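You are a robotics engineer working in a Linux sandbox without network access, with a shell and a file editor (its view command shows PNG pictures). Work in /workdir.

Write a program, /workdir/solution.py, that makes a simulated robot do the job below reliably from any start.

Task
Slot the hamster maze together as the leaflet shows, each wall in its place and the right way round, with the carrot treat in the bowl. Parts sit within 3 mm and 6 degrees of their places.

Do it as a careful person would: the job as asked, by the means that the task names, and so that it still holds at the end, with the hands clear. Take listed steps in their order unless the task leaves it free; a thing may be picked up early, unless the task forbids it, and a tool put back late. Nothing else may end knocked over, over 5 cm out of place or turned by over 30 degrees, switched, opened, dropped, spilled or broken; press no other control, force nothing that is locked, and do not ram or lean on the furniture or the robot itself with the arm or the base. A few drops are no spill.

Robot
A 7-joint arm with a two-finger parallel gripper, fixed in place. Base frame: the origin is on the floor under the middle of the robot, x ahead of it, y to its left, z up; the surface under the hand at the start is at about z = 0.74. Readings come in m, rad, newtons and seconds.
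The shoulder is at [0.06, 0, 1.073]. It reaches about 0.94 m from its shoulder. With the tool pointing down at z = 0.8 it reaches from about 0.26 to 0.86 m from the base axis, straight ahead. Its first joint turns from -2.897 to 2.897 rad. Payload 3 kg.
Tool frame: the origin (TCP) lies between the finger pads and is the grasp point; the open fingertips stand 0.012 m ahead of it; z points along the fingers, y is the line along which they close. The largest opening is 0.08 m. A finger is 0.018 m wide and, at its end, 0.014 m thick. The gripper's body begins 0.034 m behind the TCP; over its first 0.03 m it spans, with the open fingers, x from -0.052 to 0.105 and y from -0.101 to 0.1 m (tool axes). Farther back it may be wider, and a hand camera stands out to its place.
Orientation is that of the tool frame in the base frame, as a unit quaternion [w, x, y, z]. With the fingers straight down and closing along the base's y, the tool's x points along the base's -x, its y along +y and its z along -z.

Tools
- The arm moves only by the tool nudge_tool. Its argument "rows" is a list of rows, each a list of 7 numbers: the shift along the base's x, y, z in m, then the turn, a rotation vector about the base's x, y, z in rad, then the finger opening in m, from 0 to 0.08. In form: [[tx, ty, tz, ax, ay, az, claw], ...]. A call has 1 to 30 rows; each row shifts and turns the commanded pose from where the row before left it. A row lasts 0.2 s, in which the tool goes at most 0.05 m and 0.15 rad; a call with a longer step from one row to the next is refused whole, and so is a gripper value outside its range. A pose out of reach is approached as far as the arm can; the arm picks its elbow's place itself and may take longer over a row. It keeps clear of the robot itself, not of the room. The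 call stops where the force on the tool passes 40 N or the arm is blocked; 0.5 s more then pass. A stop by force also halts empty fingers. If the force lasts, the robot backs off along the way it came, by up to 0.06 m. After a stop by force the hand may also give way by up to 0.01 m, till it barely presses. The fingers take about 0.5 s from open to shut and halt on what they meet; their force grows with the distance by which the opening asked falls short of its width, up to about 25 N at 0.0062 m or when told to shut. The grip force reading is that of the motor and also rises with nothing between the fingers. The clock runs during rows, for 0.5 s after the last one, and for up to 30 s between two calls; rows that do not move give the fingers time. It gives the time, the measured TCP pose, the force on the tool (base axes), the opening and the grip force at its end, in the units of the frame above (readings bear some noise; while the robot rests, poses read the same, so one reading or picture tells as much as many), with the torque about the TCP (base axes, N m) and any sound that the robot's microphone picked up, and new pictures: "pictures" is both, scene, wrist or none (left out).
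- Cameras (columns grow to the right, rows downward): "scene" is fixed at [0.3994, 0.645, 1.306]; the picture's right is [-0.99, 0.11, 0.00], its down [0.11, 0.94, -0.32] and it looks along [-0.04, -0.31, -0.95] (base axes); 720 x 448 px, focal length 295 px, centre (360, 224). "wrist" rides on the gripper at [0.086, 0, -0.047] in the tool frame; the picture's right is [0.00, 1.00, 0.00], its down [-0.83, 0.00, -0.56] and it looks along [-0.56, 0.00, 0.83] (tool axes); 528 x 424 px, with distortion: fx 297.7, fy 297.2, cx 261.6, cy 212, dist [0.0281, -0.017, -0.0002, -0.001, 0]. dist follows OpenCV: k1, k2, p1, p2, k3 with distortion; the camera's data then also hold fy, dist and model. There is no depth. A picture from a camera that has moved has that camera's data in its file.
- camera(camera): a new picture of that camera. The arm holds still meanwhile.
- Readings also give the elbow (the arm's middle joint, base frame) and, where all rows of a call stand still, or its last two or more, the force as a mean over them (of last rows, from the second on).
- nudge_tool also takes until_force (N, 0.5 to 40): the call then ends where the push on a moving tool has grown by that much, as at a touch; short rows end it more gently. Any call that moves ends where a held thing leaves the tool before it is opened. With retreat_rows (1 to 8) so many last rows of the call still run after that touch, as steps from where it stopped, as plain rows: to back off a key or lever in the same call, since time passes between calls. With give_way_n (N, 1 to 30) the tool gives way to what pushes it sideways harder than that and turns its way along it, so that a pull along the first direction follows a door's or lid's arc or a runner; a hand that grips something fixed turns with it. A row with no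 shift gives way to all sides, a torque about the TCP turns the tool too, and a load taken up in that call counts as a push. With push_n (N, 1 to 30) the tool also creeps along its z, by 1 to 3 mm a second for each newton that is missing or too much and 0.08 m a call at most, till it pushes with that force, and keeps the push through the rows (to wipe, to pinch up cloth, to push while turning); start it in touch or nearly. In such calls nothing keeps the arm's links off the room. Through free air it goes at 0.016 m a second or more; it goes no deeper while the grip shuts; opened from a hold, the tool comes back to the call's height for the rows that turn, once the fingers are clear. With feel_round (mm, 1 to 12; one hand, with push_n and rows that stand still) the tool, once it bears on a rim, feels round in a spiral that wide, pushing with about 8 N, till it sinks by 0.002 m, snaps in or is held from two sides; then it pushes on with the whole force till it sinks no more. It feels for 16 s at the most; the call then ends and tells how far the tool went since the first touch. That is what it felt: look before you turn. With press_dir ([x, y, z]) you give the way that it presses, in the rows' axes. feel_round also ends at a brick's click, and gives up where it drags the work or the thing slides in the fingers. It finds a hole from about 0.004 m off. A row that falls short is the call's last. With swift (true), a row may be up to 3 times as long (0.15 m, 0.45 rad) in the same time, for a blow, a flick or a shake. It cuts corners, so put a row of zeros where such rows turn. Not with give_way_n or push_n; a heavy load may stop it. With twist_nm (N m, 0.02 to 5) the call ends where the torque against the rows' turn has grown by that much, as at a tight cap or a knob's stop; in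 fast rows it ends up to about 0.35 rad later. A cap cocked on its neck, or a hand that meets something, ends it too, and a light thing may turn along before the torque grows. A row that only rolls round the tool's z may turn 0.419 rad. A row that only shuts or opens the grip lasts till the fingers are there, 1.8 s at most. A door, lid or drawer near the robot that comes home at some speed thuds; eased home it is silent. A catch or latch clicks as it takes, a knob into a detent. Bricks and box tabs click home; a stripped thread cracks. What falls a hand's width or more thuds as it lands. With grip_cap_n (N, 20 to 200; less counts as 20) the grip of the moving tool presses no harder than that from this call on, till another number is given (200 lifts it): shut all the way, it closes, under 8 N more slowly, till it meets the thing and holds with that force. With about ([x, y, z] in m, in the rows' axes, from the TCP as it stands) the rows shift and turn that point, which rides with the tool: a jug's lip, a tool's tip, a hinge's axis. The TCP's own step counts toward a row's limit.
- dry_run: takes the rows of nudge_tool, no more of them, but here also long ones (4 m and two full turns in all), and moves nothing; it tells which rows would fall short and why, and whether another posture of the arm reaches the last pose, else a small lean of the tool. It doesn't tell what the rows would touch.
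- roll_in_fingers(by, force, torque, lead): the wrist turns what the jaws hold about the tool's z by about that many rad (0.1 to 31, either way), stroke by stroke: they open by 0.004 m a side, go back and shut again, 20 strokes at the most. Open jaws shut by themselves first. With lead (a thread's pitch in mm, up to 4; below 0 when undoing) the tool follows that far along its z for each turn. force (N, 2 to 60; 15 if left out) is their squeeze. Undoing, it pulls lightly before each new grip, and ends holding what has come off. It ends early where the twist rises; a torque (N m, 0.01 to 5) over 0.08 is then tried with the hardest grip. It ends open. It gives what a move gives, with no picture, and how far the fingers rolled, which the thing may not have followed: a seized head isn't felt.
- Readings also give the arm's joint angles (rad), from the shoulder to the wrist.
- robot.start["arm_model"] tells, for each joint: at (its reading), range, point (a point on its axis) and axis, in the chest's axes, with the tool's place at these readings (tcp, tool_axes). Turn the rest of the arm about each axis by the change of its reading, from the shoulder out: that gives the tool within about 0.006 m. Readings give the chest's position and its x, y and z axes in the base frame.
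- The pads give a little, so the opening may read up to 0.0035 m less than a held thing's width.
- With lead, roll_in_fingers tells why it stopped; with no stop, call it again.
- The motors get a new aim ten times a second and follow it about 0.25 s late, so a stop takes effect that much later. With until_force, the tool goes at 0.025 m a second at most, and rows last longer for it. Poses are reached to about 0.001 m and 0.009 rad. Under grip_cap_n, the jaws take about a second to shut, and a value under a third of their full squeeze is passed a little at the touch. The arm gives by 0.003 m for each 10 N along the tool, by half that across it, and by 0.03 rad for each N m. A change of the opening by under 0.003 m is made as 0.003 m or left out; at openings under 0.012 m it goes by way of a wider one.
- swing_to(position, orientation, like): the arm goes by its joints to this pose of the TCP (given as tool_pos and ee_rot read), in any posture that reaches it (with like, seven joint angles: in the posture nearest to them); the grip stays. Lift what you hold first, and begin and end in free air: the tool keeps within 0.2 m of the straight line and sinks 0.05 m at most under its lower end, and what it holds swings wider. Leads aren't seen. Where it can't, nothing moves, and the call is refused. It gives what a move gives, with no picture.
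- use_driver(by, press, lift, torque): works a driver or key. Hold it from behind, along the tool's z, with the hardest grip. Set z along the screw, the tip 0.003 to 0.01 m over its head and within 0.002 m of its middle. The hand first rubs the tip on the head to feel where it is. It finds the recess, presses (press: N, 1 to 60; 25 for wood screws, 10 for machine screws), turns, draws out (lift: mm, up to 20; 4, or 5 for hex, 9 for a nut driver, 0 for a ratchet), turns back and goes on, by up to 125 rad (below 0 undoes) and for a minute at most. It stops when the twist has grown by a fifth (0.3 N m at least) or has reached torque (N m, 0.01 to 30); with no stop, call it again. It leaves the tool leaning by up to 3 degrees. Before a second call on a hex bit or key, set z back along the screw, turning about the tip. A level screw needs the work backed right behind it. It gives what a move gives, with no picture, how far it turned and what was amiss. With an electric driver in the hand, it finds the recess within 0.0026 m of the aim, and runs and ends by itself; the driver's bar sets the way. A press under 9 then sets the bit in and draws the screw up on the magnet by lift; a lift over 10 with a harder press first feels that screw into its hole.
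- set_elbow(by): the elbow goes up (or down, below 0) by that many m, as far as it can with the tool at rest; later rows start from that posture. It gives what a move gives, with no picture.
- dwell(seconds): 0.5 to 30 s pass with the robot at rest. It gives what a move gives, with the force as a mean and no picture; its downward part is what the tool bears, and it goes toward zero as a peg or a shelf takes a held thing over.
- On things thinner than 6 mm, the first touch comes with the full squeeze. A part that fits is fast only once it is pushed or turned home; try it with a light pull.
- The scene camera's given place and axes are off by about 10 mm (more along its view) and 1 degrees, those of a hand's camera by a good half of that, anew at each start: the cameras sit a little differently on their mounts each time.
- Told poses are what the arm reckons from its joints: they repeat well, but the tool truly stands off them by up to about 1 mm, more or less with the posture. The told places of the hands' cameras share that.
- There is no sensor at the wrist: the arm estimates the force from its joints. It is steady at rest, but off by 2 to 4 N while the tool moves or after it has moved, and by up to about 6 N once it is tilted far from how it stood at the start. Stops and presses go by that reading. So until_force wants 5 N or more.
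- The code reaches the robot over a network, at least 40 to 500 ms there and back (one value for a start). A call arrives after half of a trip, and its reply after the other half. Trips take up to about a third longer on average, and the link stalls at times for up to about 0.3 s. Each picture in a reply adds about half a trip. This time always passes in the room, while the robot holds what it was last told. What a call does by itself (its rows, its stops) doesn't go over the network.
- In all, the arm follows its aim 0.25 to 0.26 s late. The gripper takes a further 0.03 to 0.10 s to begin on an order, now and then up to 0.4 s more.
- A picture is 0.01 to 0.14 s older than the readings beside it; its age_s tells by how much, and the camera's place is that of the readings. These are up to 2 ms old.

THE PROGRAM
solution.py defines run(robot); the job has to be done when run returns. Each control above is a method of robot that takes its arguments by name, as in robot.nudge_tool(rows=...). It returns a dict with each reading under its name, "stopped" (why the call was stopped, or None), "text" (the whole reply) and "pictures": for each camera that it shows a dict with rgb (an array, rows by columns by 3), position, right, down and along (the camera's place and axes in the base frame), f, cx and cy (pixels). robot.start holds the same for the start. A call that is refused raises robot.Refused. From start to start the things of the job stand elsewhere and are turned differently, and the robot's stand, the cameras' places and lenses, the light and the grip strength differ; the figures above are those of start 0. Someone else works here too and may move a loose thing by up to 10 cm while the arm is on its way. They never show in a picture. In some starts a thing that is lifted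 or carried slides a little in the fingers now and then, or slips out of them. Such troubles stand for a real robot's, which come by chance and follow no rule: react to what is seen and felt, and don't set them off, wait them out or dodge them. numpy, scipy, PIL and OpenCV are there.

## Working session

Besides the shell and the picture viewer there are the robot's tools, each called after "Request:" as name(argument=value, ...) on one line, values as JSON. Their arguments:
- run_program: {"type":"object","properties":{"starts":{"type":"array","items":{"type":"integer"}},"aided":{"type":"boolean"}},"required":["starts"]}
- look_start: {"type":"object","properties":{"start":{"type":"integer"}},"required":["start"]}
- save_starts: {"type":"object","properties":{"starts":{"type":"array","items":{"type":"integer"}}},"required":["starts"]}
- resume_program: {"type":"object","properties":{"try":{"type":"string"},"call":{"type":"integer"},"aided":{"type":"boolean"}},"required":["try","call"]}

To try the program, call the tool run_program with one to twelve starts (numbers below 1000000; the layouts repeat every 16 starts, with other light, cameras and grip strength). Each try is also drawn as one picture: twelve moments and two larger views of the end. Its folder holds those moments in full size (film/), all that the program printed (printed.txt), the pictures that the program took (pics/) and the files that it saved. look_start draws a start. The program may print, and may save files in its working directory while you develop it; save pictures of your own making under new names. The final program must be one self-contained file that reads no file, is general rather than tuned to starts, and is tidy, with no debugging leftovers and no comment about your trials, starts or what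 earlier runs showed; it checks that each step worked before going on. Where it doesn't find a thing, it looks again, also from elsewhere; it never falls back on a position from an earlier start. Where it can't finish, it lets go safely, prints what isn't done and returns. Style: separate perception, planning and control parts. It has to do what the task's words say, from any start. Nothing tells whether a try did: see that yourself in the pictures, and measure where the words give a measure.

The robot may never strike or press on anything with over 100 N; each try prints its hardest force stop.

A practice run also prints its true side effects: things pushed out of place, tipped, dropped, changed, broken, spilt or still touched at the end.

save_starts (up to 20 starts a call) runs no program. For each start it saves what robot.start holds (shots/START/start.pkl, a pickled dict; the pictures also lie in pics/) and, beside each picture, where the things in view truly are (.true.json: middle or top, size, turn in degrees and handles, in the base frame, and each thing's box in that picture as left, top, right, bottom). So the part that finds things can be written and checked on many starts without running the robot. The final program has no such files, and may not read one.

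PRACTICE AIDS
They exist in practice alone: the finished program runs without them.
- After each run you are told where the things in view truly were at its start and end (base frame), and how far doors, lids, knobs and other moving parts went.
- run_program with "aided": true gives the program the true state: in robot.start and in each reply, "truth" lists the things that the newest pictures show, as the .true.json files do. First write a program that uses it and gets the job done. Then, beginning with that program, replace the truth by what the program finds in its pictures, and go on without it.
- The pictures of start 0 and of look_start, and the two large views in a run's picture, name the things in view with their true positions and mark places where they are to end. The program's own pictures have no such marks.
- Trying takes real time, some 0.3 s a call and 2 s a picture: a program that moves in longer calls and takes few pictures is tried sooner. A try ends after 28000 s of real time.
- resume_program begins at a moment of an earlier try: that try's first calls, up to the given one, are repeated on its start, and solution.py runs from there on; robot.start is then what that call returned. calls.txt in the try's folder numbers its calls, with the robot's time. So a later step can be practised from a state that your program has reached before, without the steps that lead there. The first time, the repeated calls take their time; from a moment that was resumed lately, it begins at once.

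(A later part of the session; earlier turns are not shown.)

Request:
run_program(starts=[0,5,13,7,17,19,20,22,24,26,28,31], aided=true)

```text
start 0: the program ran to its end; ended at 560 s after 348 calls; force stops 1, the hardest at 40 N; side effects: none; picture: runs/013_start0/film.png
truly, at the start (base frame, m): green long wall middle [0.317, 0.566, 0.79], turned -45.0 degrees; yellow long wall middle [0.388, 0.637, 0.79], turned -45.0 degrees; blue long wall middle [0.282, 0.531, 0.79], turned -45.0 degrees; brown long wall middle [0.353, 0.602, 0.79], turned -45.0 degrees; brown cross wall middle [0.698, 0.193, 0.784], turned -45.0 degrees; red cross wall middle [0.762, 0.129, 0.784], turned -45.0 degrees; white cross wall middle [0.666, 0.225, 0.784], turned -45.0 degrees; pink cross wall middle [0.73, 0.161, 0.784], turned -45.0 degrees; brown cross wall middle [0.793, 0.098, 0.784], turned -45.0 degrees; green marker post middle [0.192, 0.522, 0.809], turned -45.0 degrees; red marker post middle [0.235, 0.479, 0.809], turned -45.0 degrees; treat bowl middle [0.281, 0.344, 0.762], turned 171.0 degrees; carrot treat middle [0.507, 0.158, 0.756], turned -131.0 degrees; hamster maze work board middle [0.5, 0.349, 0.752], turned -45.0 degrees; maze floor middle [0.524, 0.344, 0.757], turned -45.0 degrees
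truly, at the end (base frame, m): green long wall middle [0.468, 0.289, 0.794], turned -45.0 degrees; yellow long wall middle [0.511, 0.331, 0.794], turned -45.0 degrees; blue long wall middle [0.553, 0.374, 0.794], turned -45.0 degrees; brown long wall middle [0.595, 0.416, 0.794], turned -45.0 degrees; brown cross wall middle [0.447, 0.437, 0.8], turned -45.0 degrees; red cross wall middle [0.489, 0.395, 0.8], turned -45.0 degrees; white cross wall middle [0.532, 0.352, 0.8], turned -45.0 degrees; pink cross wall middle [0.574, 0.31, 0.8], turned -45.0 degrees; brown cross wall middle [0.617, 0.268, 0.8], turned -45.0 degrees; green marker post middle [0.358, 0.356, 0.813], turned -89.0 degrees; red marker post middle [0.511, 0.204, 0.813], turned -74.0 degrees; treat bowl middle [0.553, 0.246, 0.766], turned 175.0 degrees; carrot treat middle [0.553, 0.246, 0.765], turned -135.0 degrees; maze floor middle [0.524, 0.344, 0.757], turned -45.0 degrees; hamster maze work board middle [0.5, 0.349, 0.752], turned -45.0 degrees; leaflet middle [0.764, 0.547, 0.873], turned -47.0 degrees
#30 bowl: it slipped out of the fingers
#221 brown cross wall: it slid in the fingers
calls [43, 25, 24, 21, 20, 22, 22, 21, 47, 21, 21, 22, 23] pics 121 real 570

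start 5: the program ran to its end; ended at 529 s after 313 calls; force stops 0; side effects: none; picture: runs/013_start5/film.png
truly, at the start (base frame, m): green long wall middle [0.424, 0.531, 0.79], turned -45.0 degrees; yellow long wall middle [0.494, 0.602, 0.79], turned -45.0 degrees; blue long wall middle [0.388, 0.496, 0.79], turned -45.0 degrees; brown long wall middle [0.459, 0.566, 0.79], turned -45.0 degrees; brown cross wall middle [0.804, 0.158, 0.784], turned -45.0 degrees; red cross wall middle [0.868, 0.094, 0.784], turned -45.0 degrees; white cross wall middle [0.772, 0.189, 0.784], turned -45.0 degrees; pink cross wall middle [0.836, 0.126, 0.784], turned -45.0 degrees; brown cross wall middle [0.899, 0.062, 0.784], turned -45.0 degrees; green marker post middle [0.298, 0.486, 0.809], turned -45.0 degrees; red marker post middle [0.341, 0.444, 0.809], turned -45.0 degrees; treat bowl middle [0.326, 0.337, 0.757], turned 36.0 degrees
truly, at the end (base frame, m): green long wall middle [0.574, 0.253, 0.794], turned -45.0 degrees; yellow long wall middle [0.617, 0.296, 0.794], turned -45.0 degrees; blue long wall middle [0.659, 0.338, 0.794], turned -45.0 degrees; brown long wall middle [0.702, 0.381, 0.794], turned -45.0 degrees; brown cross wall middle [0.723, 0.232, 0.8], turned -45.0 degrees; red cross wall middle [0.596, 0.359, 0.8], turned -45.0 degrees; white cross wall middle [0.638, 0.317, 0.8], turned -45.0 degrees; pink cross wall middle [0.681, 0.275, 0.8], turned -45.0 degrees; brown cross wall middle [0.553, 0.402, 0.8], turned -45.0 degrees; green marker post middle [0.464, 0.321, 0.814], turned -59.0 degrees; red marker post middle [0.617, 0.168, 0.813], turned -88.0 degrees; treat bowl middle [0.659, 0.21, 0.766],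 turned 82.0 degrees; carrot treat middle [0.658, 0.211, 0.765], turned -135.0 degrees; maze floor middle [0.63, 0.309, 0.757], turned -45.0 degrees; hamster maze work board middle [0.606, 0.313, 0.752], turned -45.0 degrees; leaflet middle [0.867, 0.498, 0.873], turned -51.0 degrees
calls [28, 25, 24, 20, 20, 32, 25, 21, 19, 18, 22, 21, 22] pics 111 real 562

start 13: the program ran to its end; ended at 562 s after 357 calls; force stops 0; side effects: none; picture: runs/013_start13/film.png
truly, at the start (base frame, m): green long wall middle [0.625, 0.226, 0.79], turned -90.0 degrees; yellow long wall middle [0.725, 0.226, 0.79], turned -90.0 degrees; blue long wall middle [0.575, 0.226, 0.79], turned -90.0 degrees; brown long wall middle [0.675, 0.226, 0.79], turned -90.0 degrees; brown cross wall middle [0.63, -0.307, 0.784], turned -90.0 degrees; red cross wall middle [0.63, -0.397, 0.784], turned -90.0 degrees; white cross wall middle [0.63, -0.262, 0.784], turned -90.0 degrees; pink cross wall middle [0.63, -0.352, 0.784], turned -90.0 degrees; brown cross wall middle [0.63, -0.442, 0.784], turned -90.0 degrees; green marker post middle [0.505, 0.283, 0.809], turned -90.0 degrees; red marker post middle [0.505, 0.223, 0.809], turned -90.0 degrees; treat bowl middle [0.482, 0.169, 0.762], turned -143.0 degrees; carrot treat middle [0.418, -0.195, 0.747], turned 121.0 degrees
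truly, at the end (base frame, m): green long wall middle [0.535, -0.078, 0.794], turned -90.0 degrees; yellow long wall middle [0.595, -0.077, 0.794], turned -90.0 degrees; blue long wall middle [0.655, -0.077, 0.794], turned -90.0 degrees; brown long wall middle [0.715, -0.077, 0.794], turned -90.0 degrees; brown cross wall middle [0.625, -0.198, 0.8], turned -90.0 degrees; red cross wall middle [0.625, -0.017, 0.8], turned -90.0 degrees; white cross wall middle [0.625, -0.077, 0.8], turned -90.0 degrees; pink cross wall middle [0.625, -0.137, 0.8], turned -90.0 degrees; brown cross wall middle [0.625, 0.043, 0.8], turned -90.0 degrees; green marker post middle [0.505, 0.049, 0.814], turned -135.0 degrees; red marker post middle [0.505, -0.167, 0.813], turned -134.0 degrees; treat bowl middle [0.565, -0.168, 0.766], turned -114.0 degrees; carrot treat middle [0.565, -0.167, 0.765], turned 0.0 degrees; maze floor middle [0.614, -0.077, 0.757], turned -90.0 degrees; hamster maze work board middle [0.6, -0.057, 0.752], turned -90.0 degrees; leaflet middle [0.923, -0.163, 0.873], turned -95.0 degrees
calls [27, 28, 24, 21, 20, 20, 22, 21, 21, 21, 21, 72, 22] pics 125 real 579

start 7: the program ran to its end; ended at 541 s after 357 calls; force stops 0; side effects: none; picture: runs/013_start7/film.png
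truly, at the start (base frame, m): green long wall middle [0.388, 0.566, 0.79], turned -45.0 degrees; yellow long wall middle [0.459, 0.637, 0.79], turned -45.0 degrees; blue long wall middle [0.353, 0.531, 0.79], turned -45.0 degrees; brown long wall middle [0.424, 0.602, 0.79], turned -45.0 degrees; brown cross wall middle [0.769, 0.193, 0.784], turned -45.0 degrees; red cross wall middle [0.832, 0.129, 0.784], turned -45.0 degrees; white cross wall middle [0.737, 0.225, 0.784], turned -45.0 degrees; pink cross wall middle [0.8, 0.161, 0.784], turned -45.0 degrees; brown cross wall middle [0.864, 0.098, 0.784], turned -45.0 degrees; green marker post middle [0.263, 0.522, 0.809], turned -45.0 degrees; red marker post middle [0.305, 0.479, 0.809], turned -45.0 degrees; treat bowl middle [0.35, 0.445, 0.762], turned 90.0 degrees; carrot treat middle [0.618, 0.075, 0.756], turned -4.0 degrees; maze floor middle [0.595, 0.344, 0.757], turned -45.0 degrees; hamster maze work board middle [0.571, 0.349, 0.752], turned -45.0 degrees
truly, at the end (base frame, m): green long wall middle [0.539, 0.289, 0.794], turned -45.0 degrees; yellow long wall middle [0.582, 0.332, 0.794], turned -45.0 degrees; blue long wall middle [0.624, 0.374, 0.794], turned -45.0 degrees; brown long wall middle [0.666, 0.417, 0.794], turned -45.0 degrees; brown cross wall middle [0.518, 0.438, 0.8], turned -45.0 degrees; red cross wall middle [0.56, 0.395, 0.8], turned -45.0 degrees; white cross wall middle [0.603, 0.352, 0.8], turned -45.0 degrees; pink cross wall middle [0.645, 0.31, 0.8], turned -45.0 degrees; brown cross wall middle [0.687, 0.268, 0.8], turned -45.0 degrees; green marker post middle [0.428, 0.357, 0.813], turned -58.0 degrees; red marker post middle [0.58, 0.204, 0.813], turned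 -86.0 degrees; treat bowl middle [0.622, 0.246, 0.766], turned 30.0 degrees; carrot treat middle [0.624, 0.246, 0.765], turned 45.0 degrees; maze floor middle [0.594, 0.344, 0.757], turned -45.0 degrees; hamster maze work board middle [0.571, 0.349, 0.752], turned -45.0 degrees; leaflet middle [0.807, 0.573, 0.873], turned -41.0 degrees
calls [38, 25, 33, 21, 20, 20, 25, 24, 22, 20, 21, 50, 22] pics 126 real 611

start 17: the program ran to its end; ended at 542 s after 315 calls; force stops 0; side effects: none; picture: runs/013_start17/film.png
truly, at the start (base frame, m): green long wall middle [0.388, 0.637, 0.79], turned -45.0 degrees; yellow long wall middle [0.459, 0.708, 0.79], turned -45.0 degrees; blue long wall middle [0.353, 0.602, 0.79], turned -45.0 degrees; brown long wall middle [0.424, 0.672, 0.79], turned -45.0 degrees; brown cross wall middle [0.769, 0.264, 0.784], turned -45.0 degrees; red cross wall middle [0.832, 0.2, 0.784], turned -45.0 degrees; white cross wall middle [0.737, 0.296, 0.784], turned -45.0 degrees; pink cross wall middle [0.8, 0.232, 0.784], turned -45.0 degrees; brown cross wall middle [0.864, 0.168, 0.784], turned -45.0 degrees; green marker post middle [0.263, 0.593, 0.809], turned -45.0 degrees; red marker post middle [0.305, 0.55, 0.809], turned -45.0 degrees; treat bowl middle [0.296, 0.435, 0.753], turned 35.0 degrees; carrot treat middle [0.61, 0.161, 0.756], turned 6.0 degrees; maze floor middle [0.595, 0.415, 0.757], turned -45.0 degrees
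truly, at the end (base frame, m): green long wall middle [0.539, 0.359, 0.794], turned -45.0 degrees; yellow long wall middle [0.581, 0.402, 0.794], turned -45.0 degrees; blue long wall middle [0.623, 0.444, 0.794], turned -45.0 degrees; brown long wall middle [0.666, 0.487, 0.794], turned -45.0 degrees; brown cross wall middle [0.687, 0.338, 0.8], turned -45.0 degrees; red cross wall middle [0.56, 0.465, 0.8], turned -45.0 degrees; white cross wall middle [0.602, 0.423, 0.8], turned -45.0 degrees; pink cross wall middle [0.645, 0.381, 0.8], turned -45.0 degrees; brown cross wall middle [0.517, 0.508, 0.8], turned -45.0 degrees; green marker post middle [0.428, 0.427, 0.813], turned -59.0 degrees; red marker post middle [0.581, 0.274, 0.813], turned -74.0 degrees; treat bowl middle [0.624, 0.316, 0.766], turned 15.0 degrees; carrot treat middle [0.622, 0.315, 0.765], turned 42.0 degrees; maze floor middle [0.595, 0.415, 0.757], turned -45.0 degrees; hamster maze work board middle [0.571, 0.419, 0.752], turned -45.0 degrees; leaflet middle [0.793, 0.677, 0.873], turned -38.0 degrees
calls [29, 22, 24, 21, 20, 32, 25, 19, 21, 21, 22, 21, 22] pics 111 real 574

start 19: the program ran to its end; ended at 534 s after 293 calls; force stops 0; side effects: none; picture: runs/013_start19/film.png
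truly, at the start (base frame, m): green long wall middle [0.388, 0.566, 0.79], turned -45.0 degrees; yellow long wall middle [0.459, 0.637, 0.79], turned -45.0 degrees; blue long wall middle [0.353, 0.531, 0.79], turned -45.0 degrees; brown long wall middle [0.424, 0.602, 0.79], turned -45.0 degrees; brown cross wall middle [0.769, 0.193, 0.784], turned -45.0 degrees; red cross wall middle [0.832, 0.129, 0.784], turned -45.0 degrees; white cross wall middle [0.737, 0.225, 0.784], turned -45.0 degrees; pink cross wall middle [0.8, 0.161, 0.784], turned -45.0 degrees; brown cross wall middle [0.864, 0.098, 0.784], turned -45.0 degrees; green marker post middle [0.263, 0.522, 0.809], turned -45.0 degrees; red marker post middle [0.305, 0.479, 0.809], turned -45.0 degrees; treat bowl middle [0.311, 0.359, 0.758], turned -20.0 degrees; carrot treat middle [0.624, 0.034, 0.747], turned -176.0 degrees
truly, at the end (base frame, m): green long wall middle [0.539, 0.288, 0.794], turned -45.0 degrees; yellow long wall middle [0.581, 0.331, 0.794], turned -45.0 degrees; blue long wall middle [0.623, 0.373, 0.794], turned -45.0 degrees; brown long wall middle [0.666, 0.416, 0.794], turned -45.0 degrees; brown cross wall middle [0.687, 0.267, 0.8], turned -45.0 degrees; red cross wall middle [0.56, 0.394, 0.8], turned -45.0 degrees; white cross wall middle [0.602, 0.352, 0.8], turned -45.0 degrees; pink cross wall middle [0.645, 0.31, 0.8], turned -45.0 degrees; brown cross wall middle [0.518, 0.437, 0.8], turned -45.0 degrees; green marker post middle [0.429, 0.356, 0.813], turned -59.0 degrees; red marker post middle [0.582, 0.203, 0.813], turned -87.0 degrees; treat bowl middle [0.624, 0.246, 0.766], turned 27.0 degrees; carrot treat middle [0.625, 0.247, 0.765], turned 140.0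 degrees; maze floor middle [0.595, 0.344, 0.757], turned -45.0 degrees; hamster maze work board middle [0.571, 0.348, 0.752], turned -45.0 degrees; leaflet middle [0.786, 0.563, 0.873], turned -45.0 degrees
calls [27, 26, 24, 18, 20, 18, 22, 21, 18, 21, 18, 22, 22] pics 103 real 532

start 20: the program ran to its end; ended at 626 s after 366 calls; force stops 0; side effects: none; picture: runs/013_start20/film.png
truly, at the start (base frame, m): green long wall middle [0.459, 0.496, 0.79], turned -45.0 degrees; yellow long wall middle [0.53, 0.566, 0.79], turned -45.0 degrees; blue long wall middle [0.424, 0.46, 0.79], turned -45.0 degrees; brown long wall middle [0.494, 0.531, 0.79], turned -45.0 degrees; brown cross wall middle [0.839, 0.122, 0.784], turned -45.0 degrees; red cross wall middle [0.903, 0.059, 0.784], turned -45.0 degrees; white cross wall middle [0.808, 0.154, 0.784], turned -45.0 degrees; pink cross wall middle [0.871, 0.091, 0.784], turned -45.0 degrees; brown cross wall middle [0.935, 0.027, 0.784], turned -45.0 degrees; green marker post middle [0.334, 0.451, 0.809], turned -45.0 degrees; red marker post middle [0.376, 0.409, 0.809], turned -45.0 degrees; treat bowl middle [0.453, 0.305, 0.762], turned -140.0 degrees; carrot treat middle [0.733, 0.112, 0.756], turned -51.0 degrees
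truly, at the end (base frame, m): green long wall middle [0.61, 0.218, 0.794], turned -45.0 degrees; yellow long wall middle [0.653, 0.26, 0.794], turned -45.0 degrees; blue long wall middle [0.695, 0.303, 0.794], turned -45.0 degrees; brown long wall middle [0.737, 0.345, 0.794], turned -45.0 degrees; brown cross wall middle [0.589, 0.367, 0.8], turned -45.0 degrees; red cross wall middle [0.631, 0.324, 0.8], turned -45.0 degrees; white cross wall middle [0.673, 0.282, 0.8], turned -45.0 degrees; pink cross wall middle [0.717, 0.239, 0.8], turned -45.0 degrees; brown cross wall middle [0.759, 0.197, 0.8], turned -45.0 degrees; green marker post middle [0.499, 0.286, 0.813], turned -71.0 degrees; red marker post middle [0.652, 0.133, 0.813], turned -87.0 degrees; treat bowl middle [0.694, 0.176, 0.766], turned -79.0 degrees; carrot treat middle [0.695, 0.177, 0.765], turned -40.0 degrees; maze floor middle [0.666, 0.274, 0.757], turned -45.0 degrees; hamster maze work board middle [0.641, 0.278, 0.752], turned -45.0 degrees; leaflet middle [0.888, 0.497, 0.873], turned -40.0 degrees
calls [29, 24, 24, 20, 17, 24, 25, 44, 18, 45, 21, 37, 22] pics 129 real 695

start 22: the program ran to its end; ended at 647 s after 367 calls; force stops 0; side effects: none; picture: runs/013_start22/film.png
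truly, at the start (base frame, m): green long wall middle [0.424, 0.531, 0.79], turned -45.0 degrees; yellow long wall middle [0.494, 0.602, 0.79], turned -45.0 degrees; blue long wall middle [0.388, 0.496, 0.79], turned -45.0 degrees; brown long wall middle [0.459, 0.566, 0.79], turned -45.0 degrees; brown cross wall middle [0.804, 0.158, 0.784], turned -45.0 degrees; red cross wall middle [0.868, 0.094, 0.784], turned -45.0 degrees; white cross wall middle [0.772, 0.19, 0.784], turned -45.0 degrees; pink cross wall middle [0.836, 0.126, 0.784], turned -45.0 degrees; brown cross wall middle [0.899, 0.062, 0.784], turned -45.0 degrees; green marker post middle [0.298, 0.486, 0.809], turned -45.0 degrees; red marker post middle [0.341, 0.444, 0.809], turned -45.0 degrees; treat bowl middle [0.317, 0.345, 0.757], turned 131.0 degrees; carrot treat middle [0.622, 0.081, 0.756], turned 142.0 degrees; hamster maze work board middle [0.606, 0.313, 0.752], turned -45.0 degrees; maze floor middle [0.63, 0.309, 0.757], turned -45.0 degrees
truly, at the end (base frame, m): green long wall middle [0.575, 0.253, 0.794], turned -45.0 degrees; yellow long wall middle [0.617, 0.296, 0.794], turned -45.0 degrees; blue long wall middle [0.659, 0.338, 0.794], turned -45.0 degrees; brown long wall middle [0.702, 0.381, 0.794], turned -45.0 degrees; brown cross wall middle [0.554, 0.402, 0.8], turned -45.0 degrees; red cross wall middle [0.596, 0.36, 0.8], turned -45.0 degrees; white cross wall middle [0.638, 0.317, 0.8], turned -45.0 degrees; pink cross wall middle [0.681, 0.274, 0.8], turned -45.0 degrees; brown cross wall middle [0.723, 0.233, 0.8], turned -45.0 degrees; green marker post middle [0.464, 0.321, 0.813], turned -56.0 degrees; red marker post middle [0.617, 0.169, 0.813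], turned -88.0 degrees; treat bowl middle [0.659, 0.211, 0.766], turned 174.0 degrees; carrot treat middle [0.66, 0.212, 0.765], turned 135.0 degrees; maze floor middle [0.63, 0.309, 0.757], turned -45.0 degrees; hamster maze work board middle [0.606, 0.313, 0.752], turned -45.0 degrees; leaflet middle [0.834, 0.507, 0.873], turned -48.0 degrees
#29 bowl: it slipped out of the fingers
calls [42, 25, 30, 20, 32, 21, 26, 21, 22, 21, 18, 30, 43] pics 129 real 695

start 24: the program ran to its end; ended at 558 s after 323 calls; force stops 0; side effects: none; picture: runs/013_start24/film.png
truly, at the start (base frame, m): green long wall middle [0.424, 0.531, 0.79], turned -45.0 degrees; yellow long wall middle [0.494, 0.602, 0.79], turned -45.0 degrees; blue long wall middle [0.388, 0.496, 0.79], turned -45.0 degrees; brown long wall middle [0.459, 0.566, 0.79], turned -45.0 degrees; brown cross wall middle [0.804, 0.158, 0.784], turned -45.0 degrees; red cross wall middle [0.868, 0.094, 0.784], turned -45.0 degrees; white cross wall middle [0.772, 0.19, 0.784], turned -45.0 degrees; pink cross wall middle [0.836, 0.126, 0.784], turned -45.0 degrees; brown cross wall middle [0.899, 0.062, 0.784], turned -45.0 degrees; green marker post middle [0.298, 0.486, 0.809], turned -45.0 degrees; red marker post middle [0.341, 0.444, 0.809], turned -45.0 degrees; treat bowl middle [0.346, 0.383, 0.762], turned 90.0 degrees; carrot treat middle [0.607, 0.127, 0.756], turned -9.0 degrees; maze floor middle [0.63, 0.309, 0.757], turned -45.0 degrees; hamster maze work board middle [0.606, 0.313, 0.752], turned -45.0 degrees
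truly, at the end (base frame, m): green long wall middle [0.574, 0.253, 0.794], turned -45.0 degrees; yellow long wall middle [0.617, 0.295, 0.794], turned -45.0 degrees; blue long wall middle [0.659, 0.338, 0.794], turned -45.0 degrees; brown long wall middle [0.702, 0.38, 0.794], turned -45.0 degrees; brown cross wall middle [0.554, 0.402, 0.8], turned -45.0 degrees; red cross wall middle [0.596, 0.36, 0.8], turned -45.0 degrees; white cross wall middle [0.638, 0.317, 0.8], turned -45.0 degrees; pink cross wall middle [0.681, 0.274, 0.8], turned -45.0 degrees; brown cross wall middle [0.723, 0.232, 0.8], turned -45.0 degrees; green marker post middle [0.464, 0.321, 0.813], turned -58.0 degrees; red marker post middle [0.615, 0.167, 0.814], turned -89.0 degrees; treat bowl middle [0.659, 0.21, 0.766], turned 135.0 degrees; carrot treat middle [0.658, 0.21, 0.765], turned -45.0 degrees; maze floor middle [0.63, 0.309, 0.757], turned -45.0 degrees; hamster maze work board middle [0.606, 0.313, 0.752], turned -45.0 degrees; leaflet middle [0.852, 0.479, 0.873], turned -49.0 degrees
calls [27, 25, 27, 18, 20, 20, 22, 22, 21, 20, 21, 21, 43] pics 114 real 585

start 26: the program ran to its end; ended at 565 s after 353 calls; force stops 0; side effects: none; picture: runs/013_start26/film.png
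truly, at the start (base frame, m): green long wall middle [0.353, 0.531, 0.79], turned -45.0 degrees; yellow long wall middle [0.424, 0.602, 0.79], turned -45.0 degrees; blue long wall middle [0.317, 0.496, 0.79], turned -45.0 degrees; brown long wall middle [0.388, 0.566, 0.79], turned -45.0 degrees; brown cross wall middle [0.733, 0.158, 0.784], turned -45.0 degrees; red cross wall middle [0.797, 0.094, 0.784], turned -45.0 degrees; white cross wall middle [0.701, 0.189, 0.784], turned -45.0 degrees; pink cross wall middle [0.765, 0.126, 0.784], turned -45.0 degrees; brown cross wall middle [0.829, 0.062, 0.784], turned -45.0 degrees; green marker post middle [0.228, 0.486, 0.809], turned -45.0 degrees; red marker post middle [0.27, 0.444, 0.809], turned -45.0 degrees; treat bowl middle [0.335, 0.339, 0.762], turned -148.0 degrees; carrot treat middle [0.53, 0.091, 0.756], turned -59.0 degrees
truly, at the end (base frame, m): green long wall middle [0.503, 0.253, 0.794], turned -45.0 degrees; yellow long wall middle [0.546, 0.296, 0.794], turned -45.0 degrees; blue long wall middle [0.588, 0.338, 0.794], turned -45.0 degrees; brown long wall middle [0.631, 0.381, 0.794], turned -45.0 degrees; brown cross wall middle [0.652, 0.232, 0.8], turned -45.0 degrees; red cross wall middle [0.525, 0.359, 0.8], turned -45.0 degrees; white cross wall middle [0.567, 0.317, 0.8], turned -45.0 degrees; pink cross wall middle [0.61, 0.275, 0.8], turned -45.0 degrees; brown cross wall middle [0.483, 0.402, 0.8], turned -45.0 degrees; green marker post middle [0.393, 0.321, 0.813], turned -59.0 degrees; red marker post middle [0.546, 0.168, 0.813], turned -88.0 degrees; treat bowl middle [0.588, 0.21, 0.766], turned -163.0 degrees; carrot treat middle [0.59, 0.21, 0.765], turned -44.0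 degrees; maze floor middle [0.559, 0.309, 0.757], turned -45.0 degrees; hamster maze work board middle [0.535, 0.313, 0.752], turned -45.0 degrees; leaflet middle [0.793, 0.509, 0.873], turned -35.0 degrees
#224 brown cross wall: it slid in the fingers
#250 brown cross wall: it slid in the fingers
calls [27, 25, 24, 20, 17, 21, 25, 21, 21, 73, 18, 22, 23] pics 124 real 600

start 28: the program ran to its end; ended at 508 s after 307 calls; force stops 0; side effects: none; picture: runs/013_start28/film.png
truly, at the start (base frame, m): green long wall middle [0.353, 0.602, 0.79], turned -45.0 degrees; yellow long wall middle [0.424, 0.672, 0.79], turned -45.0 degrees; blue long wall middle [0.317, 0.566, 0.79], turned -45.0 degrees; brown long wall middle [0.388, 0.637, 0.79], turned -45.0 degrees; brown cross wall middle [0.733, 0.228, 0.784], turned -45.0 degrees; red cross wall middle [0.797, 0.165, 0.784], turned -45.0 degrees; white cross wall middle [0.701, 0.26, 0.784], turned -45.0 degrees; pink cross wall middle [0.765, 0.197, 0.784], turned -45.0 degrees; brown cross wall middle [0.829, 0.133, 0.784], turned -45.0 degrees; green marker post middle [0.228, 0.557, 0.809], turned -45.0 degrees; red marker post middle [0.27, 0.515, 0.809], turned -45.0 degrees; treat bowl middle [0.329, 0.421, 0.762], turned -71.0 degrees; carrot treat middle [0.537, 0.176, 0.756], turned 49.0 degrees; maze floor middle [0.559, 0.38, 0.757], turned -45.0 degrees; hamster maze work board middle [0.535, 0.384, 0.752], turned -45.0 degrees
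truly, at the end (base frame, m): green long wall middle [0.503, 0.324, 0.794], turned -45.0 degrees; yellow long wall middle [0.546, 0.367, 0.794], turned -45.0 degrees; blue long wall middle [0.589, 0.409, 0.794], turned -45.0 degrees; brown long wall middle [0.631, 0.451, 0.794], turned -45.0 degrees; brown cross wall middle [0.483, 0.473, 0.8], turned -45.0 degrees; red cross wall middle [0.525, 0.43, 0.8], turned -45.0 degrees; white cross wall middle [0.568, 0.388, 0.8], turned -45.0 degrees; pink cross wall middle [0.61, 0.346, 0.8], turned -45.0 degrees; brown cross wall middle [0.652, 0.303, 0.8], turned -45.0 degrees; green marker post middle [0.228, 0.557, 0.809], turned -45.0 degrees; red marker post middle [0.269, 0.514, 0.81], turned -41.0 degrees; treat bowl middle [0.589, 0.281, 0.766], turned -71.0 degrees; carrot treat middle [0.588, 0.281, 0.765], turned 41.0 degrees; maze floor middle [0.559, 0.38, 0.757], turned -45.0 degrees; hamster maze work board middle [0.535, 0.384, 0.752], turned -45.0 degrees; leaflet middle [0.772, 0.631, 0.873], turned -48.0 degrees
#270 red post: it slipped out of the fingers
#304 red post: the red post was not found
#307 Not done: the red post is not in its place.
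#307 Not done: the green post is not in its place.
calls [27, 24, 25, 21, 18, 20, 25, 22, 21, 21, 21, 46] pics 111 real 521

start 31: the program ran to its end; ended at 235 s after 128 calls; force stops 0; side effects: none; picture: runs/013_start31/film.png
truly, at the start (base frame, m): green long wall middle [0.317, 0.566, 0.79], turned -45.0 degrees; yellow long wall middle [0.388, 0.637, 0.79], turned -45.0 degrees; blue long wall middle [0.282, 0.531, 0.79], turned -45.0 degrees; brown long wall middle [0.353, 0.602, 0.79], turned -45.0 degrees; brown cross wall middle [0.698, 0.193, 0.784], turned -45.0 degrees; red cross wall middle [0.762, 0.129, 0.784], turned -45.0 degrees; white cross wall middle [0.666, 0.225, 0.784], turned -45.0 degrees; pink cross wall middle [0.73, 0.161, 0.784], turned -45.0 degrees; brown cross wall middle [0.793, 0.098, 0.784], turned -45.0 degrees; green marker post middle [0.192, 0.522, 0.809], turned -45.0 degrees; red marker post middle [0.235, 0.479, 0.809], turned -45.0 degrees; treat bowl middle [0.214, 0.422, 0.762], turned -106.0 degrees; carrot treat middle [0.504, 0.159, 0.756], turned -145.0 degrees; hamster maze work board middle [0.5, 0.349, 0.752], turned -45.0 degrees; maze floor middle [0.524, 0.344, 0.757], turned -45.0 degrees
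truly, at the end (base frame, m): green long wall middle [0.317, 0.566, 0.79], turned -45.0 degrees; yellow long wall middle [0.388, 0.637, 0.79], turned -45.0 degrees; blue long wall middle [0.282, 0.531, 0.79], turned -45.0 degrees; brown long wall middle [0.353, 0.602, 0.79], turned -45.0 degrees; brown cross wall middle [0.698, 0.193, 0.784], turned -45.0 degrees; red cross wall middle [0.762, 0.129, 0.784], turned -45.0 degrees; white cross wall middle [0.666, 0.225, 0.784], turned -45.0 degrees; pink cross wall middle [0.73, 0.161, 0.784], turned -45.0 degrees; brown cross wall middle [0.793, 0.098, 0.784], turned -45.0 degrees; green marker post middle [0.192, 0.522, 0.809], turned -45.0 degrees; red marker post middle [0.235, 0.479, 0.809], turned -45.0 degrees; treat bowl middle [0.281, 0.466, 0.762], turned -106.0 degrees; carrot treat middle [0.504, 0.159, 0.756], turned -145.0 degrees; maze floor middle [0.524, 0.344, 0.757], turned -45.0 degrees; hamster maze work board middle [0.5, 0.349, 0.752], turned -45.0 degrees; leaflet middle [0.77, 0.561, 0.873], turned -62.0 degrees
#24 bowl: the bowl is no longer where it was
#32 bowl: the bowl can't be reached
#41 bowl: the bowl can't be reached
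#51 bowl: the bowl can't be reached
#60 bowl: the bowl can't be reached
#68 bowl: the bowl can't be reached
#78 bowl: the bowl can't be reached
#87 bowl: the bowl can't be reached
#97 bowl: the bowl can't be reached
#108 bowl: the bowl can't be reached
#117 bowl: the bowl can't be reached
#125 bowl: the bowl can't be reached
#128 Not done: the bowl is not in its place.
#128 Not done: the carrot is not in its place.
#128 Not done: the blue long wall is not in its place.
#128 Not done: the brown long wall is not in its place.
#128 Not done: the green long wall is not in its place.
#128 Not done: the yellow long wall is not in its place.
#128 Not done: the white cross wall is not in its place.
#128 Not done: the red cross wall is not in its place.
#128 Not done: the brown cross wall is not in its place.
#128 Not done: the brown cross wall is not in its place.
#128 Not done: the pink cross wall is not in its place.
#128 Not done: the red post is not in its place.
#128 Not done: the green post is not in its place.
calls [112] pics 45 real 182
```

```bash
cd /workdir; grep -n -B7 -A4 "slipped out" runs/013_start0/log.txt runs/013_start22/log.txt runs/013_start28/log.txt -h | cut -c1-190; grep -h -B8 -A6 -E "force on|40 N|passed" runs/013_start0/log.txt | cut -c1-190 | head -40
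```

```text
27- take c[-171.9 -171.9   -2.3] yaw 0.0 roll 0.0 pitch 0.0 hold [ 0.   0.  26.5] lean -0 TRUE c[-171.3 -171.9   -3.9] yaw 216 tilt 0 z[-16.  11.]
28-   #23 nudge t46 at[-172.  -172.7   52.4] off[-0.  -0.8 -0.3] [ 0.   0.  -0.1] F[0.7 0.7 1.1] gap 50.0 q3 -0.10 
29-   #25 nudge t46 at[-171.7 -171.5   39.5] off[ 0.2  0.2 -0.8] [ 0.   0.  -0.1] F[ 1.6 -1.   2.6] gap 50.0 q3 -0.14 
30-   #26 nudge t48 at[-171.4 -171.9   10. ] off[ 0.5 -0.1 -0.3] [ 0.   0.  -0.2] F[-0.1 -0.5  1.7] gap 50.0 q3 -0.09 
31-   #27 nudge t50 at[-171.4 -171.9   10.2] off[ 0.5 -0.1 -0.1] [ 0.   0.  -0.1] F[ 0.3 -0.1  2.3] gap 33.1 q3 -0.09 
32-   #29 nudge t51 at[-171.7 -172.    25.2] off[ 0.2 -0.3 -0.1] [ 0.   0.  -0.2] F[-0.8  1.1 -0.5] gap 33.1 q3 -0.11 
33-   #30 nudge t52 at[-103.8 -139.5   59.1] off[-193.8  -90.5    2.7] [-0.3 -0.  11. ] F[-2.8 -0.9  0.4] gap 0.0 q3 -0.18 row 4: the held thing left the tool; the comm
34:>> bowl: it slipped out of the fingers
35-   #31 nudge t53 at[-103.8 -139.6   59. ] off[ 0.  -0.1 -0.1] [ 0.  -0.1  0. ] F[ 0.  -1.3 -0.6] gap 12.1 q3 -0.19 
36-   #32 nudge t55 at[-103.8 -139.8  159.8] off[ 0.1 -0.3 -0.2] [ 0.  -0.1  0. ] F[ 1.1 -1.4  1.5] gap 12.1 q3 -0.21 
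37-   #33 nudge t58 at[  -0.  -199.9  203.2] off[-0.  -0.7  0. ] [0.1 0.  0.1] F[ 0.1  2.  -0.8] gap 12.1 q3 -0.21 
38-   #35 nudge t61 at[-187.6 -165.7  105.7] off[-0.6  0.2 -0.4] [-0.1 -0.2  0. ] F[-0.1  0.1  1.4] gap 12.1 q3 0.17 
--
26- found pic10 c[-246.7 -196.6   -7.7] yaw 0.7 roll 18.7 pitch 1.8 TRUE c[-247.1 -196.3   -8.7] yaw 176 tilt 19 z[-27.  11.]
27- take c[-246.7 -196.6   -7.7] yaw 0.7 roll 18.7 pitch 1.8 hold [ 0.   0.  26.5] lean -0 TRUE c[-247.1 -196.3   -8.7] yaw 176 tilt 19 z[-27.  11.]
28-   #23 nudge t49 at[-247.  -200.8   46.4] off[-0.8 -0.  -0.2] [-0. -0.  0.] F[-0.3  1.3 -1. ] gap 50.0 q3 0.43 
29-   #25 nudge t50 at[-247.3 -201.    35.2] off[-0.8  0.3  0.5] [-0.  -0.   0.1] F[-1.1  0.6 -0.7] gap 50.0 q3 0.45 
30-   #26 nudge t52 at[-247.6 -201.4    4.8] off[-1.1 -0.2  0.1] [-0.  -0.   0.1] F[-0.9  0.6 -0.8] gap 50.0 q3 0.50 
31-   #27 nudge t53 at[-247.6 -201.4    4.8] off[-1.1 -0.2  0.1] [-0.  -0.   0.1] F[-0.9  0.6 -0.8] gap 32.7 q3 0.50 
32-   #29 nudge t55 at[-247.3 -201.2   19.5] off[-0.8  0.1 -0.2] [-0.  -0.   0.1] F[-1.3  1.2 -0.4] gap 0.0 q3 0.49 row 3: the held thing left the tool; the comm
33:>> bowl: it slipped out of the fingers
34-   #30 nudge t56 at[-247.3 -201.2   19.5] off[0. 0. 0.] [-0.1  0.1  0.1] F[-1.3  1.2 -0.5] gap 12.0 q3 0.49 
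35-   #31 nudge t59 at[-247.1 -201.7  159.8] off[ 0.2 -0.5 -0.2] [ 0.  -0.   0.1] F[-1.3  0.6 -1.4] gap 12.0 q3 -0.38 
36-   #32 nudge t62 at[-219.8 -199.1  202.8] off[ 0.2  0.1 -0.4] [-0.1  0.1 -0.1] F[-1.   0.6  0. ] gap 12.0 q3 -0.40 
37-   #34 nudge t65 at[-278.9 -205.2   97.4] off[-0.2 -0.5  0.3] [-0.   0.2  0.1] F[-1.4  1.3  0.6] gap 12.0 q3 -0.28 
--
320-   #262 nudge t421 at[-299.8 -108.6  127.5] off[ 0.2  0.4 -0.5] [-0.1 -0.1 -0.3] F[ 0.4  0.1 -0.8] gap 32.0 q3 0.83 
321-   #263 set_e t422 at[-300.1 -108.7  127.8] off[-0.1  0.3 -0.2] [-0.1  0.  -0.2] F[ 0.1 -1.2 -1.3] gap 32.0 q3 0.31  out of reach, approached as far as the arm can: row 1
322-   #265 nudge t423 at[-300.  -109.7  115.4] off[-0.4  0.2 -0.3] [-0.1 -0.1 -0.3] F[-1.3 -1.1  1.4] gap 32.0 q3 0.30 
323-   #266 nudge t425 at[-300.2 -109.5   85.7] off[-0.6  0.4 -0. ] [-0.1 -0.1 -0.3] F[0.8 2.1 0.5] gap 32.0 q3 0.29 
324-   #267 nudge t426 at[-300.2 -109.5   85.7] off[-0.5  0.4 -0. ] [-0.1 -0.1 -0.3] F[ 0.8  0.4 -0.7] gap 15.7 q3 0.29 
325-   #269 nudge t428 at[-299.9 -109.5  101.1] off[-0.3  0.4  0.4] [-0.1 -0.1 -0.3] F[-2.  -0.7 -2.2] gap 15.7 q3 0.30 
326-   #270 nudge t429 at[-299.8 -109.6  188.7] off[-389.7   -0.7   56.6] [-0.1  0.  29.7] F[-0.1 -0.4 -0.2] gap 0.0 q3 0.35 row 4: the held thing left the tool; the comm
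327:>> red post: it slipped out of the fingers
328-   #271 nudge t430 at[-299.8 -109.5  188.7] off[-0.1  0.1 -0. ] [0. 0. 0.] F[-0.1 -0.4 -0. ] gap 12.2 q3 0.35 
329-   #272 nudge t431 at[-299.8 -109.5  188.7] off[-0.1  0.1 -0. ] [ 0. -0. -0.] F[-0.1 -0.4 -0.1] gap 12.2 q3 0.35 
330-   #273 nudge t434 at[-219.4 -199.5  202.9] off[ 0.6 -0.3 -0.3] [-0.2  0.1  0.1] F[-0.3 -1.8  0.3] gap 12.2 q3 0.31 
331-   #275 nudge t438 at[-380.   -13.9  100.6] off[-0.4 -0.8  0.1] [ 0.  -0.1  0. ] F[-0.5  1.2 -0.2] gap 12.2 q3 0.31 
   #235 nudge t373 at[185.7  12.   47.7] off[ 0.1 -0.1  0. ] [0. 0. 0.] F[-1.8 -0.9  1.7] gap 13.0 q3 0.26 
   #236 nudge t375 at[184.9  11.1  87. ] off[-0.7 -1.  -0.7] [ 0.  -0.  -0.1] F[-0.4 -0.9 -1.9] gap 13.0 q3 0.28 
   #237 nudge t378 at[128.   -7.  174.3] off[-0.3 -0.8 -0.5] [0.2 0.2 0.1] F[ 0.6 -2.1  0.4] gap 13.0 q3 0.18 
   #239 nudge t380 at[241.2  -6.8 174.4] off[-0.6 -0.6 -0.4] [-0.2 -0.   0.3] F[ 0.7 -0.   0.9] gap 13.0 q3 0.33 
 in slot pic85 0.56 [185.   16.8 -16. ]
 take c[185.   16.8  19. ] yaw 90.0 roll 0.0 pitch -0.0 hold [-5.  0. 50.] lean -0 TRUE c[185.8  16.9  18.8] yaw -0 tilt 0 z[-16.  54.]
   #241 nudge t383 at[184.7  11.1  75.7] off[-0.3 -0.7 -0.3] [0.  0.2 0.1] F[-0.1  0.1  2. ] gap 23.9 q3 0.20 
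   #242 nudge t386 at[184.8  10.8  33.6] off[-0.2 -1.  -0.4] [0.  0.2 0.1] F[-1.1 -1.7  2. ] gap 23.9 q3 0.18 
   #243 nudge t387 at[184.7  10.4  33.6] off[-0.3 -1.3 -0.4] [0.  0.2 0. ] F[-0.6  0.2  1. ] gap 4.3 q3 0.18 row 1: the force on the tool passed its limit
   #245 nudge t388 at[185.1  11.   48.4] off[ 0.4  0.6 -0.2] [ 0. -0.  0.] F[-0.6  1.5 -1.3] gap 4.0 q3 0.19 
   #246 nudge t392 at[-120.1    5.4  150.7] off[-0.1  0.3  0.9] [0.  0.2 0. ] F[-1.2  1.5  2.4] gap 4.0 q3 0.38 
  pic87 measure 0.92 True slid [-0.  0. -0.] [ 0.  -0.1  0. ]
  sight c[-120.3   11.5  135.8] yaw 90.0 roll 0.3 pitch -0.0 TRUE c[-119.8   11.1  135.4] yaw -0 tilt 0 z[101. 171.]
   #248 nudge t394 at[-119.3    5.6  123.3] off[0.4 0.9 0.4] [0.3 0.1 0. ] F[-0.8 -1.1  3.4] gap 4.0 q3 0.36 
  pic88 measure 0.92 True slid [-0.  0. -0.] [ 0.  -0.1  0. ]
```

```bash
cd /workdir && awk '/== red post/{n=1} /== green post/{n=0} n==1' runs/013_start13/log.txt | grep -v -E "measure|sight" | cut -c1-170 | head -48; grep -h -E "confirm.*post" runs/013_*/log.txt | awk '{print $5,$6,$7,$8,$9,$10,$11,$12,$13,$14,$15}' | cut -c1-70 | paste - - | head -30
```

```text
== red post (call 263)
 take c[-300.  -109.    44.5] yaw 0.0 roll 0.0 pitch -0.0 hold [  0.   0. 102.] lean -0 TRUE c[-300.1 -108.3   43.2] yaw -0 tilt 0 z[-16. 105.]
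   #264 nudge t427 at[-299.1 -109.5  128.3] off[ 0.9 -0.5  0.3] [-0.   0.1 -0.3] F[2.3 0.5 1.5] gap 31.9 q3 1.00 
   #265 set_e t428 at[-298.9 -109.5  128.4] off[ 1.1 -0.5  0.4] [-0.1 -0.1 -0.3] F[1.4 0.4 2.4] gap 31.9 q3 0.79  out of reach, approached as far as the arm can: row 1
   #267 nudge t429 at[-299.2 -109.7  116. ] off[ 1.3 -0.9 -0. ] [-0.1 -0.1 -0.3] F[1.7 2.6 2.1] gap 31.9 q3 0.76 
   #268 nudge t431 at[-299.8 -109.5   86.7] off[ 0.7 -0.8  0.7] [-0.   0.1 -0.3] F[ 0.7 -0.   1.2] gap 31.9 q3 0.69 
   #269 nudge t432 at[-299.7 -109.5   86.7] off[ 0.8 -0.8  0.7] [-0.   0.1 -0.3] F[ 0.7 -0.2  1.2] gap 15.8 q3 0.69 
   #271 nudge t434 at[-299.6 -109.9  101.2] off[ 0.9 -1.1  0.2] [-0.   0.1 -0.3] F[2.4 0.3 0. ] gap 15.8 q3 0.73 
   #272 nudge t438 at[  91.3 -111.2  132.4] off[ 0.6 -1.1 -0.1] [-0.2  0.2 -0.2] F[4.2 1.7 2.2] gap 15.8 q3 0.37 
   #274 nudge t442 at[  90.4 -109.7  106.6] off[ 0.7 -0.9 -0. ] [-0.2  0.1 -0.4] F[1.  3.3 1.7] gap 15.8 q3 0.36 
   #276 nudge t444 at[  90.5 -109.8  106.7] off[ 1.  -1.   0.1] [ 0.1  0.1 -0.6] F[-0.2 -0.5  1.9] gap 15.8 q3 0.36 
   #278 nudge t445 at[  90.6 -109.7  106.6] off[ 1.4 -0.9  0.1] [-0.1  0.4 -0.3] F[1.5 2.1 0.8] gap 15.8 q3 0.36 
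   #279 nudge t448 at[  90.2 -109.5   90.8] off[ 1.  -0.7  5.3] [-0.1  0.4 -0.3] F[2.3 1.1 2.1] gap 15.8 q3 0.39 TOUCH
  rises [0.3 0.3]
   #280 nudge t449 at[  90.2 -109.5   90.7] off[ 0.   0.  -0.1] [0. 0. 0.] F[2.4 1.1 2.2] gap 24.8 q3 0.39 
   #281 nudge t451 at[  90.3 -109.9  130.3] off[ 0.1 -0.4 -0.5] [-0.   0.  -0.1] F[ 1.2  1.1 -0.6] gap 24.8 q3 0.42 
   #282 nudge t453 at[  54.6 -119.   145.5] off[-0.1 -0.1 -0.2] [ 0.3 -0.1 -0.3] F[2.1 1.2 1.5] gap 24.8 q3 0.44 
   #284 nudge t456 at[115.2 -83.7 145.3] off[-0.7 -0.5 -0.4] [ 0.3 -0.1 -0.1] F[ 2.4  1.7 -0.9] gap 24.8 q3 0.37 
 confirm pic100 red post 0.69 c[  91.3 -111.5   48.9] yaw 120.0 roll -0.2 pitch -3.3 TRUE c[  90.9 -111.9   48.2] yaw -29 tilt 3 z[-12. 110.]
 take c[  91.3 -111.5   48.9] yaw 120.0 roll -0.2 pitch -3.3 hold [  0.   0. 102.] lean -0 TRUE c[  90.9 -111.9   48.2] yaw -29 tilt 3 z[-12. 110.]
   #286 nudge t459 at[  92.4 -113.7  132.2] off[-0.1 -0.1 -0.2] [-0.  -0.2 -0.1] F[2.3 1.  1.7] gap 31.8 q3 0.38 
   #288 nudge t460 at[  91.8 -114.4  120.1] off[-0.6 -0.4 -0.4] [-0.  -0.2 -0.1] F[0.9 1.4 2. ] gap 31.8 q3 0.37 
   #289 nudge t462 at[  92.2 -114.3   90.6] off[-0.2 -0.3  0.1] [ 0.1 -0.2 -0.1] F[1.6 0.3 3.2] gap 31.8 q3 0.35 
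   #290 nudge t464 at[  92.2 -114.4   90.6] off[-0.2 -0.4  0.1] [ 0.1 -0.2 -0.1] F[1.9 0.6 2.6] gap 15.9 q3 0.35 
   #292 nudge t465 at[  92.4 -114.6  105. ] off[ 0.  -0.6 -0.5] [-0.  -0.2 -0.1] F[ 2.1  1.3 -1.1] gap 15.9 q3 0.36 
   #293 nudge t466 at[  90.4 -109.5  132.2] off[-0.   0.1  0.1] [-0.  -0.3 -0.1] F[ 3.3 -0.   1.1] gap 15.9 q3 0.36 
   #295 nudge t471 at[  90.8 -111.1  105.9] off[-0.1 -0.3 -0.2] [ 0.1 -0.5 -0.1] F[0.3 0.1 1.2] gap 15.9 q3 0.35 
   #297 nudge t472 at[  90.8 -111.1  105.9] off[ 0.1 -1.  -0.2] [ 0.  -0.6 -0.2] F[0.4 0.2 1.4] gap 15.9 q3 0.35 
   #299 nudge t474 at[  90.4 -109.5  105.9] off[-0.3  0.  -0.3] [ 0.1 -0.2 -0.3] F[ 1.  -0.3 -0.2] gap 15.9 q3 0.35 
   #300 nudge t475 at[  90.4 -109.6  102.8] off[-0.3 -0.1 17.8] [ 0.1 -0.2 -0.3] F[1.9 1.3 0.5] gap 15.9 q3 0.35 TOUCH
  rises [12.8 12.8]
   #301 nudge t476 at[  90.6 -109.7  109.9] off[ 0.2 -0.1 -0.1] [0. 0. 0.] F[ 1.9  1.4 -1.9] gap 15.9 q3 0.35 
   #303 nudge t480 at[  90.8 -111.   106.2] off[-0.  -0.3  0.1] [ 0.1 -0.   0.4] F[1.8 0.6 0.1] gap 15.9 q3 0.35 
   #305 nudge t481 at[  90.6 -110.3  105.2] off[ 0.1 -0.4 -0.5] [ 0.  -0.   0.3] F[ 2.3  0.7 -0.3] gap 15.9 q3 0.35 
   #307 nudge t483 at[  90.6 -110.   106.3] off[ 0.   0.  -0.1] [-0.2 -0.1  0.2] F[ 2.1  0.4 -1. ] gap 15.9 q3 0.35 
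   #308 nudge t485 at[  90.6 -110.2   90.5] off[ 0.  -0.2  5.6] [-0.2 -0.1  0.2] F[1.9 0.1 2.3] gap 15.9 q3 0.33 TOUCH
  rises [0.6 0.6]
   #309 nudge t486 at[  90.5 -110.1   90.5] off[-0.1  0.1  0. ] [0. 0. 0.] F[ 1.9 -0.1  2. ] gap 24.9 q3 0.33 
   #310 nudge t488 at[  90.8 -109.8  130.5] off[0.2 0.4 0. ] [-0.  0. -0.] F[ 0.9  1.1 -0.4] gap 24.9 q3 0.35 
   #311 nudge t490 at[  54.6 -118.8  145.9] off[-0.  -0.2  0.2] [0.2 0.1 0.3] F[2.  0.4 0.7] gap 24.9 q3 0.38 
   #313 nudge t493 at[116.1 -83.6 146.3] off[ 0.1 -0.3  0.6] [ 0.2  0.2 -0.2] F[ 1.2 -0.3  0.4] gap 24.9 q3 0.30 
 confirm pic110 red post 0.72 c[  91.1 -111.1   48.9] yaw 120.0 roll -0.1 pitch -2.8 TRUE c[  90.9 -110.9   48.2] yaw -43 tilt 3 z[-12. 109.]
 take c[  91.1 -111.1   48.9] yaw 120.0 roll -0.1 pitch -2.8 hold [  0.   0. 102.] lean -0 TRUE c[  90.9 -110.9   48.2] yaw -43 tilt 3 z[-12. 109.]
   #315 nudge t497 at[  92.2 -113.3  132.9] off[ 0.1 -0.4  0.6] [-0.  -0.1 -0.1] F[2.7 1.2 2. ] gap 31.9 q3 0.31 
   #317 nudge t498 at[  92.1 -112.8  120.6] off[-0.   0.4  0.3] [-0.  -0.1 -0.2] F[2.3 1.6 3.3] gap 31.9 q3 0.31 
   #318 nudge t500 at[  92.2 -112.8   90. ] off[ 0.1  0.4 -0.3] [-0.1 -0.  -0.2] F[1.7 0.3 2. ] gap 31.9 q3 0.29 
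   #319 nudge t501 at[  92.2 -112.8   90.1] off[ 0.1  0.4 -0.2] [-0.  -0.1 -0.2] F[ 1.9 -0.2  2. ] gap 15.9 q3 0.29 
   #321 nudge t502 at[  92.3 -112.8  106. ] off[0.2 0.4 0.7] [-0.  -0.1 -0.2] F[1.5 1.4 0.8] gap 15.9 q3 0.30 
0.55 c[ 89.7 -108.8 48.9] yaw 120.0 roll 0.2 pitch 0.1	0.46 c[-126.1 -109.2 48.8] yaw 135.0 roll -0.0 pitch 0.1 TRUE
0.69 c[ 91.3 -111.5 48.9] yaw 120.0 roll -0.2 pitch -3.3	0.72 c[ 91.1 -111.1 48.9] yaw 120.0 roll -0.1 pitch -2.8
0.68 c[ 90. -109. 48.8] yaw 120.0 roll 0.0 pitch -0.2	0.62 c[-126.1 -108.7 48.7] yaw 135.0 roll 0.0 pitch 0.1 TRUE
0.64 c[ 89.9 -109. 49. ] yaw 120.0 roll -0.1 pitch	0.58 c[-126.1 -109.3 48.8] yaw 135.0 roll -0.0 pitch -0.1 TRUE
0.65 c[ 89.7 -109. 48.7] yaw 105.0 roll -0.4 pitch 0.3	0.56 c[-125.9 -109.6 48.6] yaw 135.0 roll -0.1 pitch -0.2 TRUE
0.52 c[ 89.8 -109. 48.8] yaw 105.0 roll -0.1 pitch 0.1	0.57 c[-126.2 -108.9 49.4] yaw 120.0 roll 0.1 pitch 0.2 TRUE
0.63 c[ 89.9 -108.7 48.7] yaw 105.0 roll -0.1 pitch -0.0	0.62 c[-123. -108.9 49. ] yaw 135.0 roll 2.1 pitch -2.8
0.60 c[-126.3 -108.7 48.7] yaw 135.0 roll -0.3 pitch -0.2 TRUE	0.64 c[ 89.7 -111. 48.9] yaw 105.0 roll -0.9 pitch -1.9
0.59 c[-128.1 -107. 48.5] yaw 135.0 roll -0.1 pitch 3.5 TRUE	0.59 c[-126. -109.1 48.9] yaw 135.0 roll -0.1 pitch -0.1 TRUE
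0.58 c[ 89.9 -109.1 48.8] yaw 105.0 roll -0.1 pitch -0.1	0.58 c[-125.9 -109.1 48.6] yaw 135.0 roll -0.1 pitch -0.0 TRUE
0.66 c[ 90.2 -108.6 48.8] yaw 105.0 roll -0.0 pitch 0.0	0.62 c[-125.5 -109. 48.7] yaw 135.0 roll -0.0 pitch -0.5 TRUE
0.67 c[ 88.3 -111.5 48.6] yaw 105.0 roll -2.2 pitch -1.8	0.67 c[ 89.5 -109.4 48.3] yaw 105.0 roll -0.3 pitch -0.1
0.57 c[-126.1 -109. 48.4] yaw 135.0 roll -0.1 pitch -0.0 TRUE	
```

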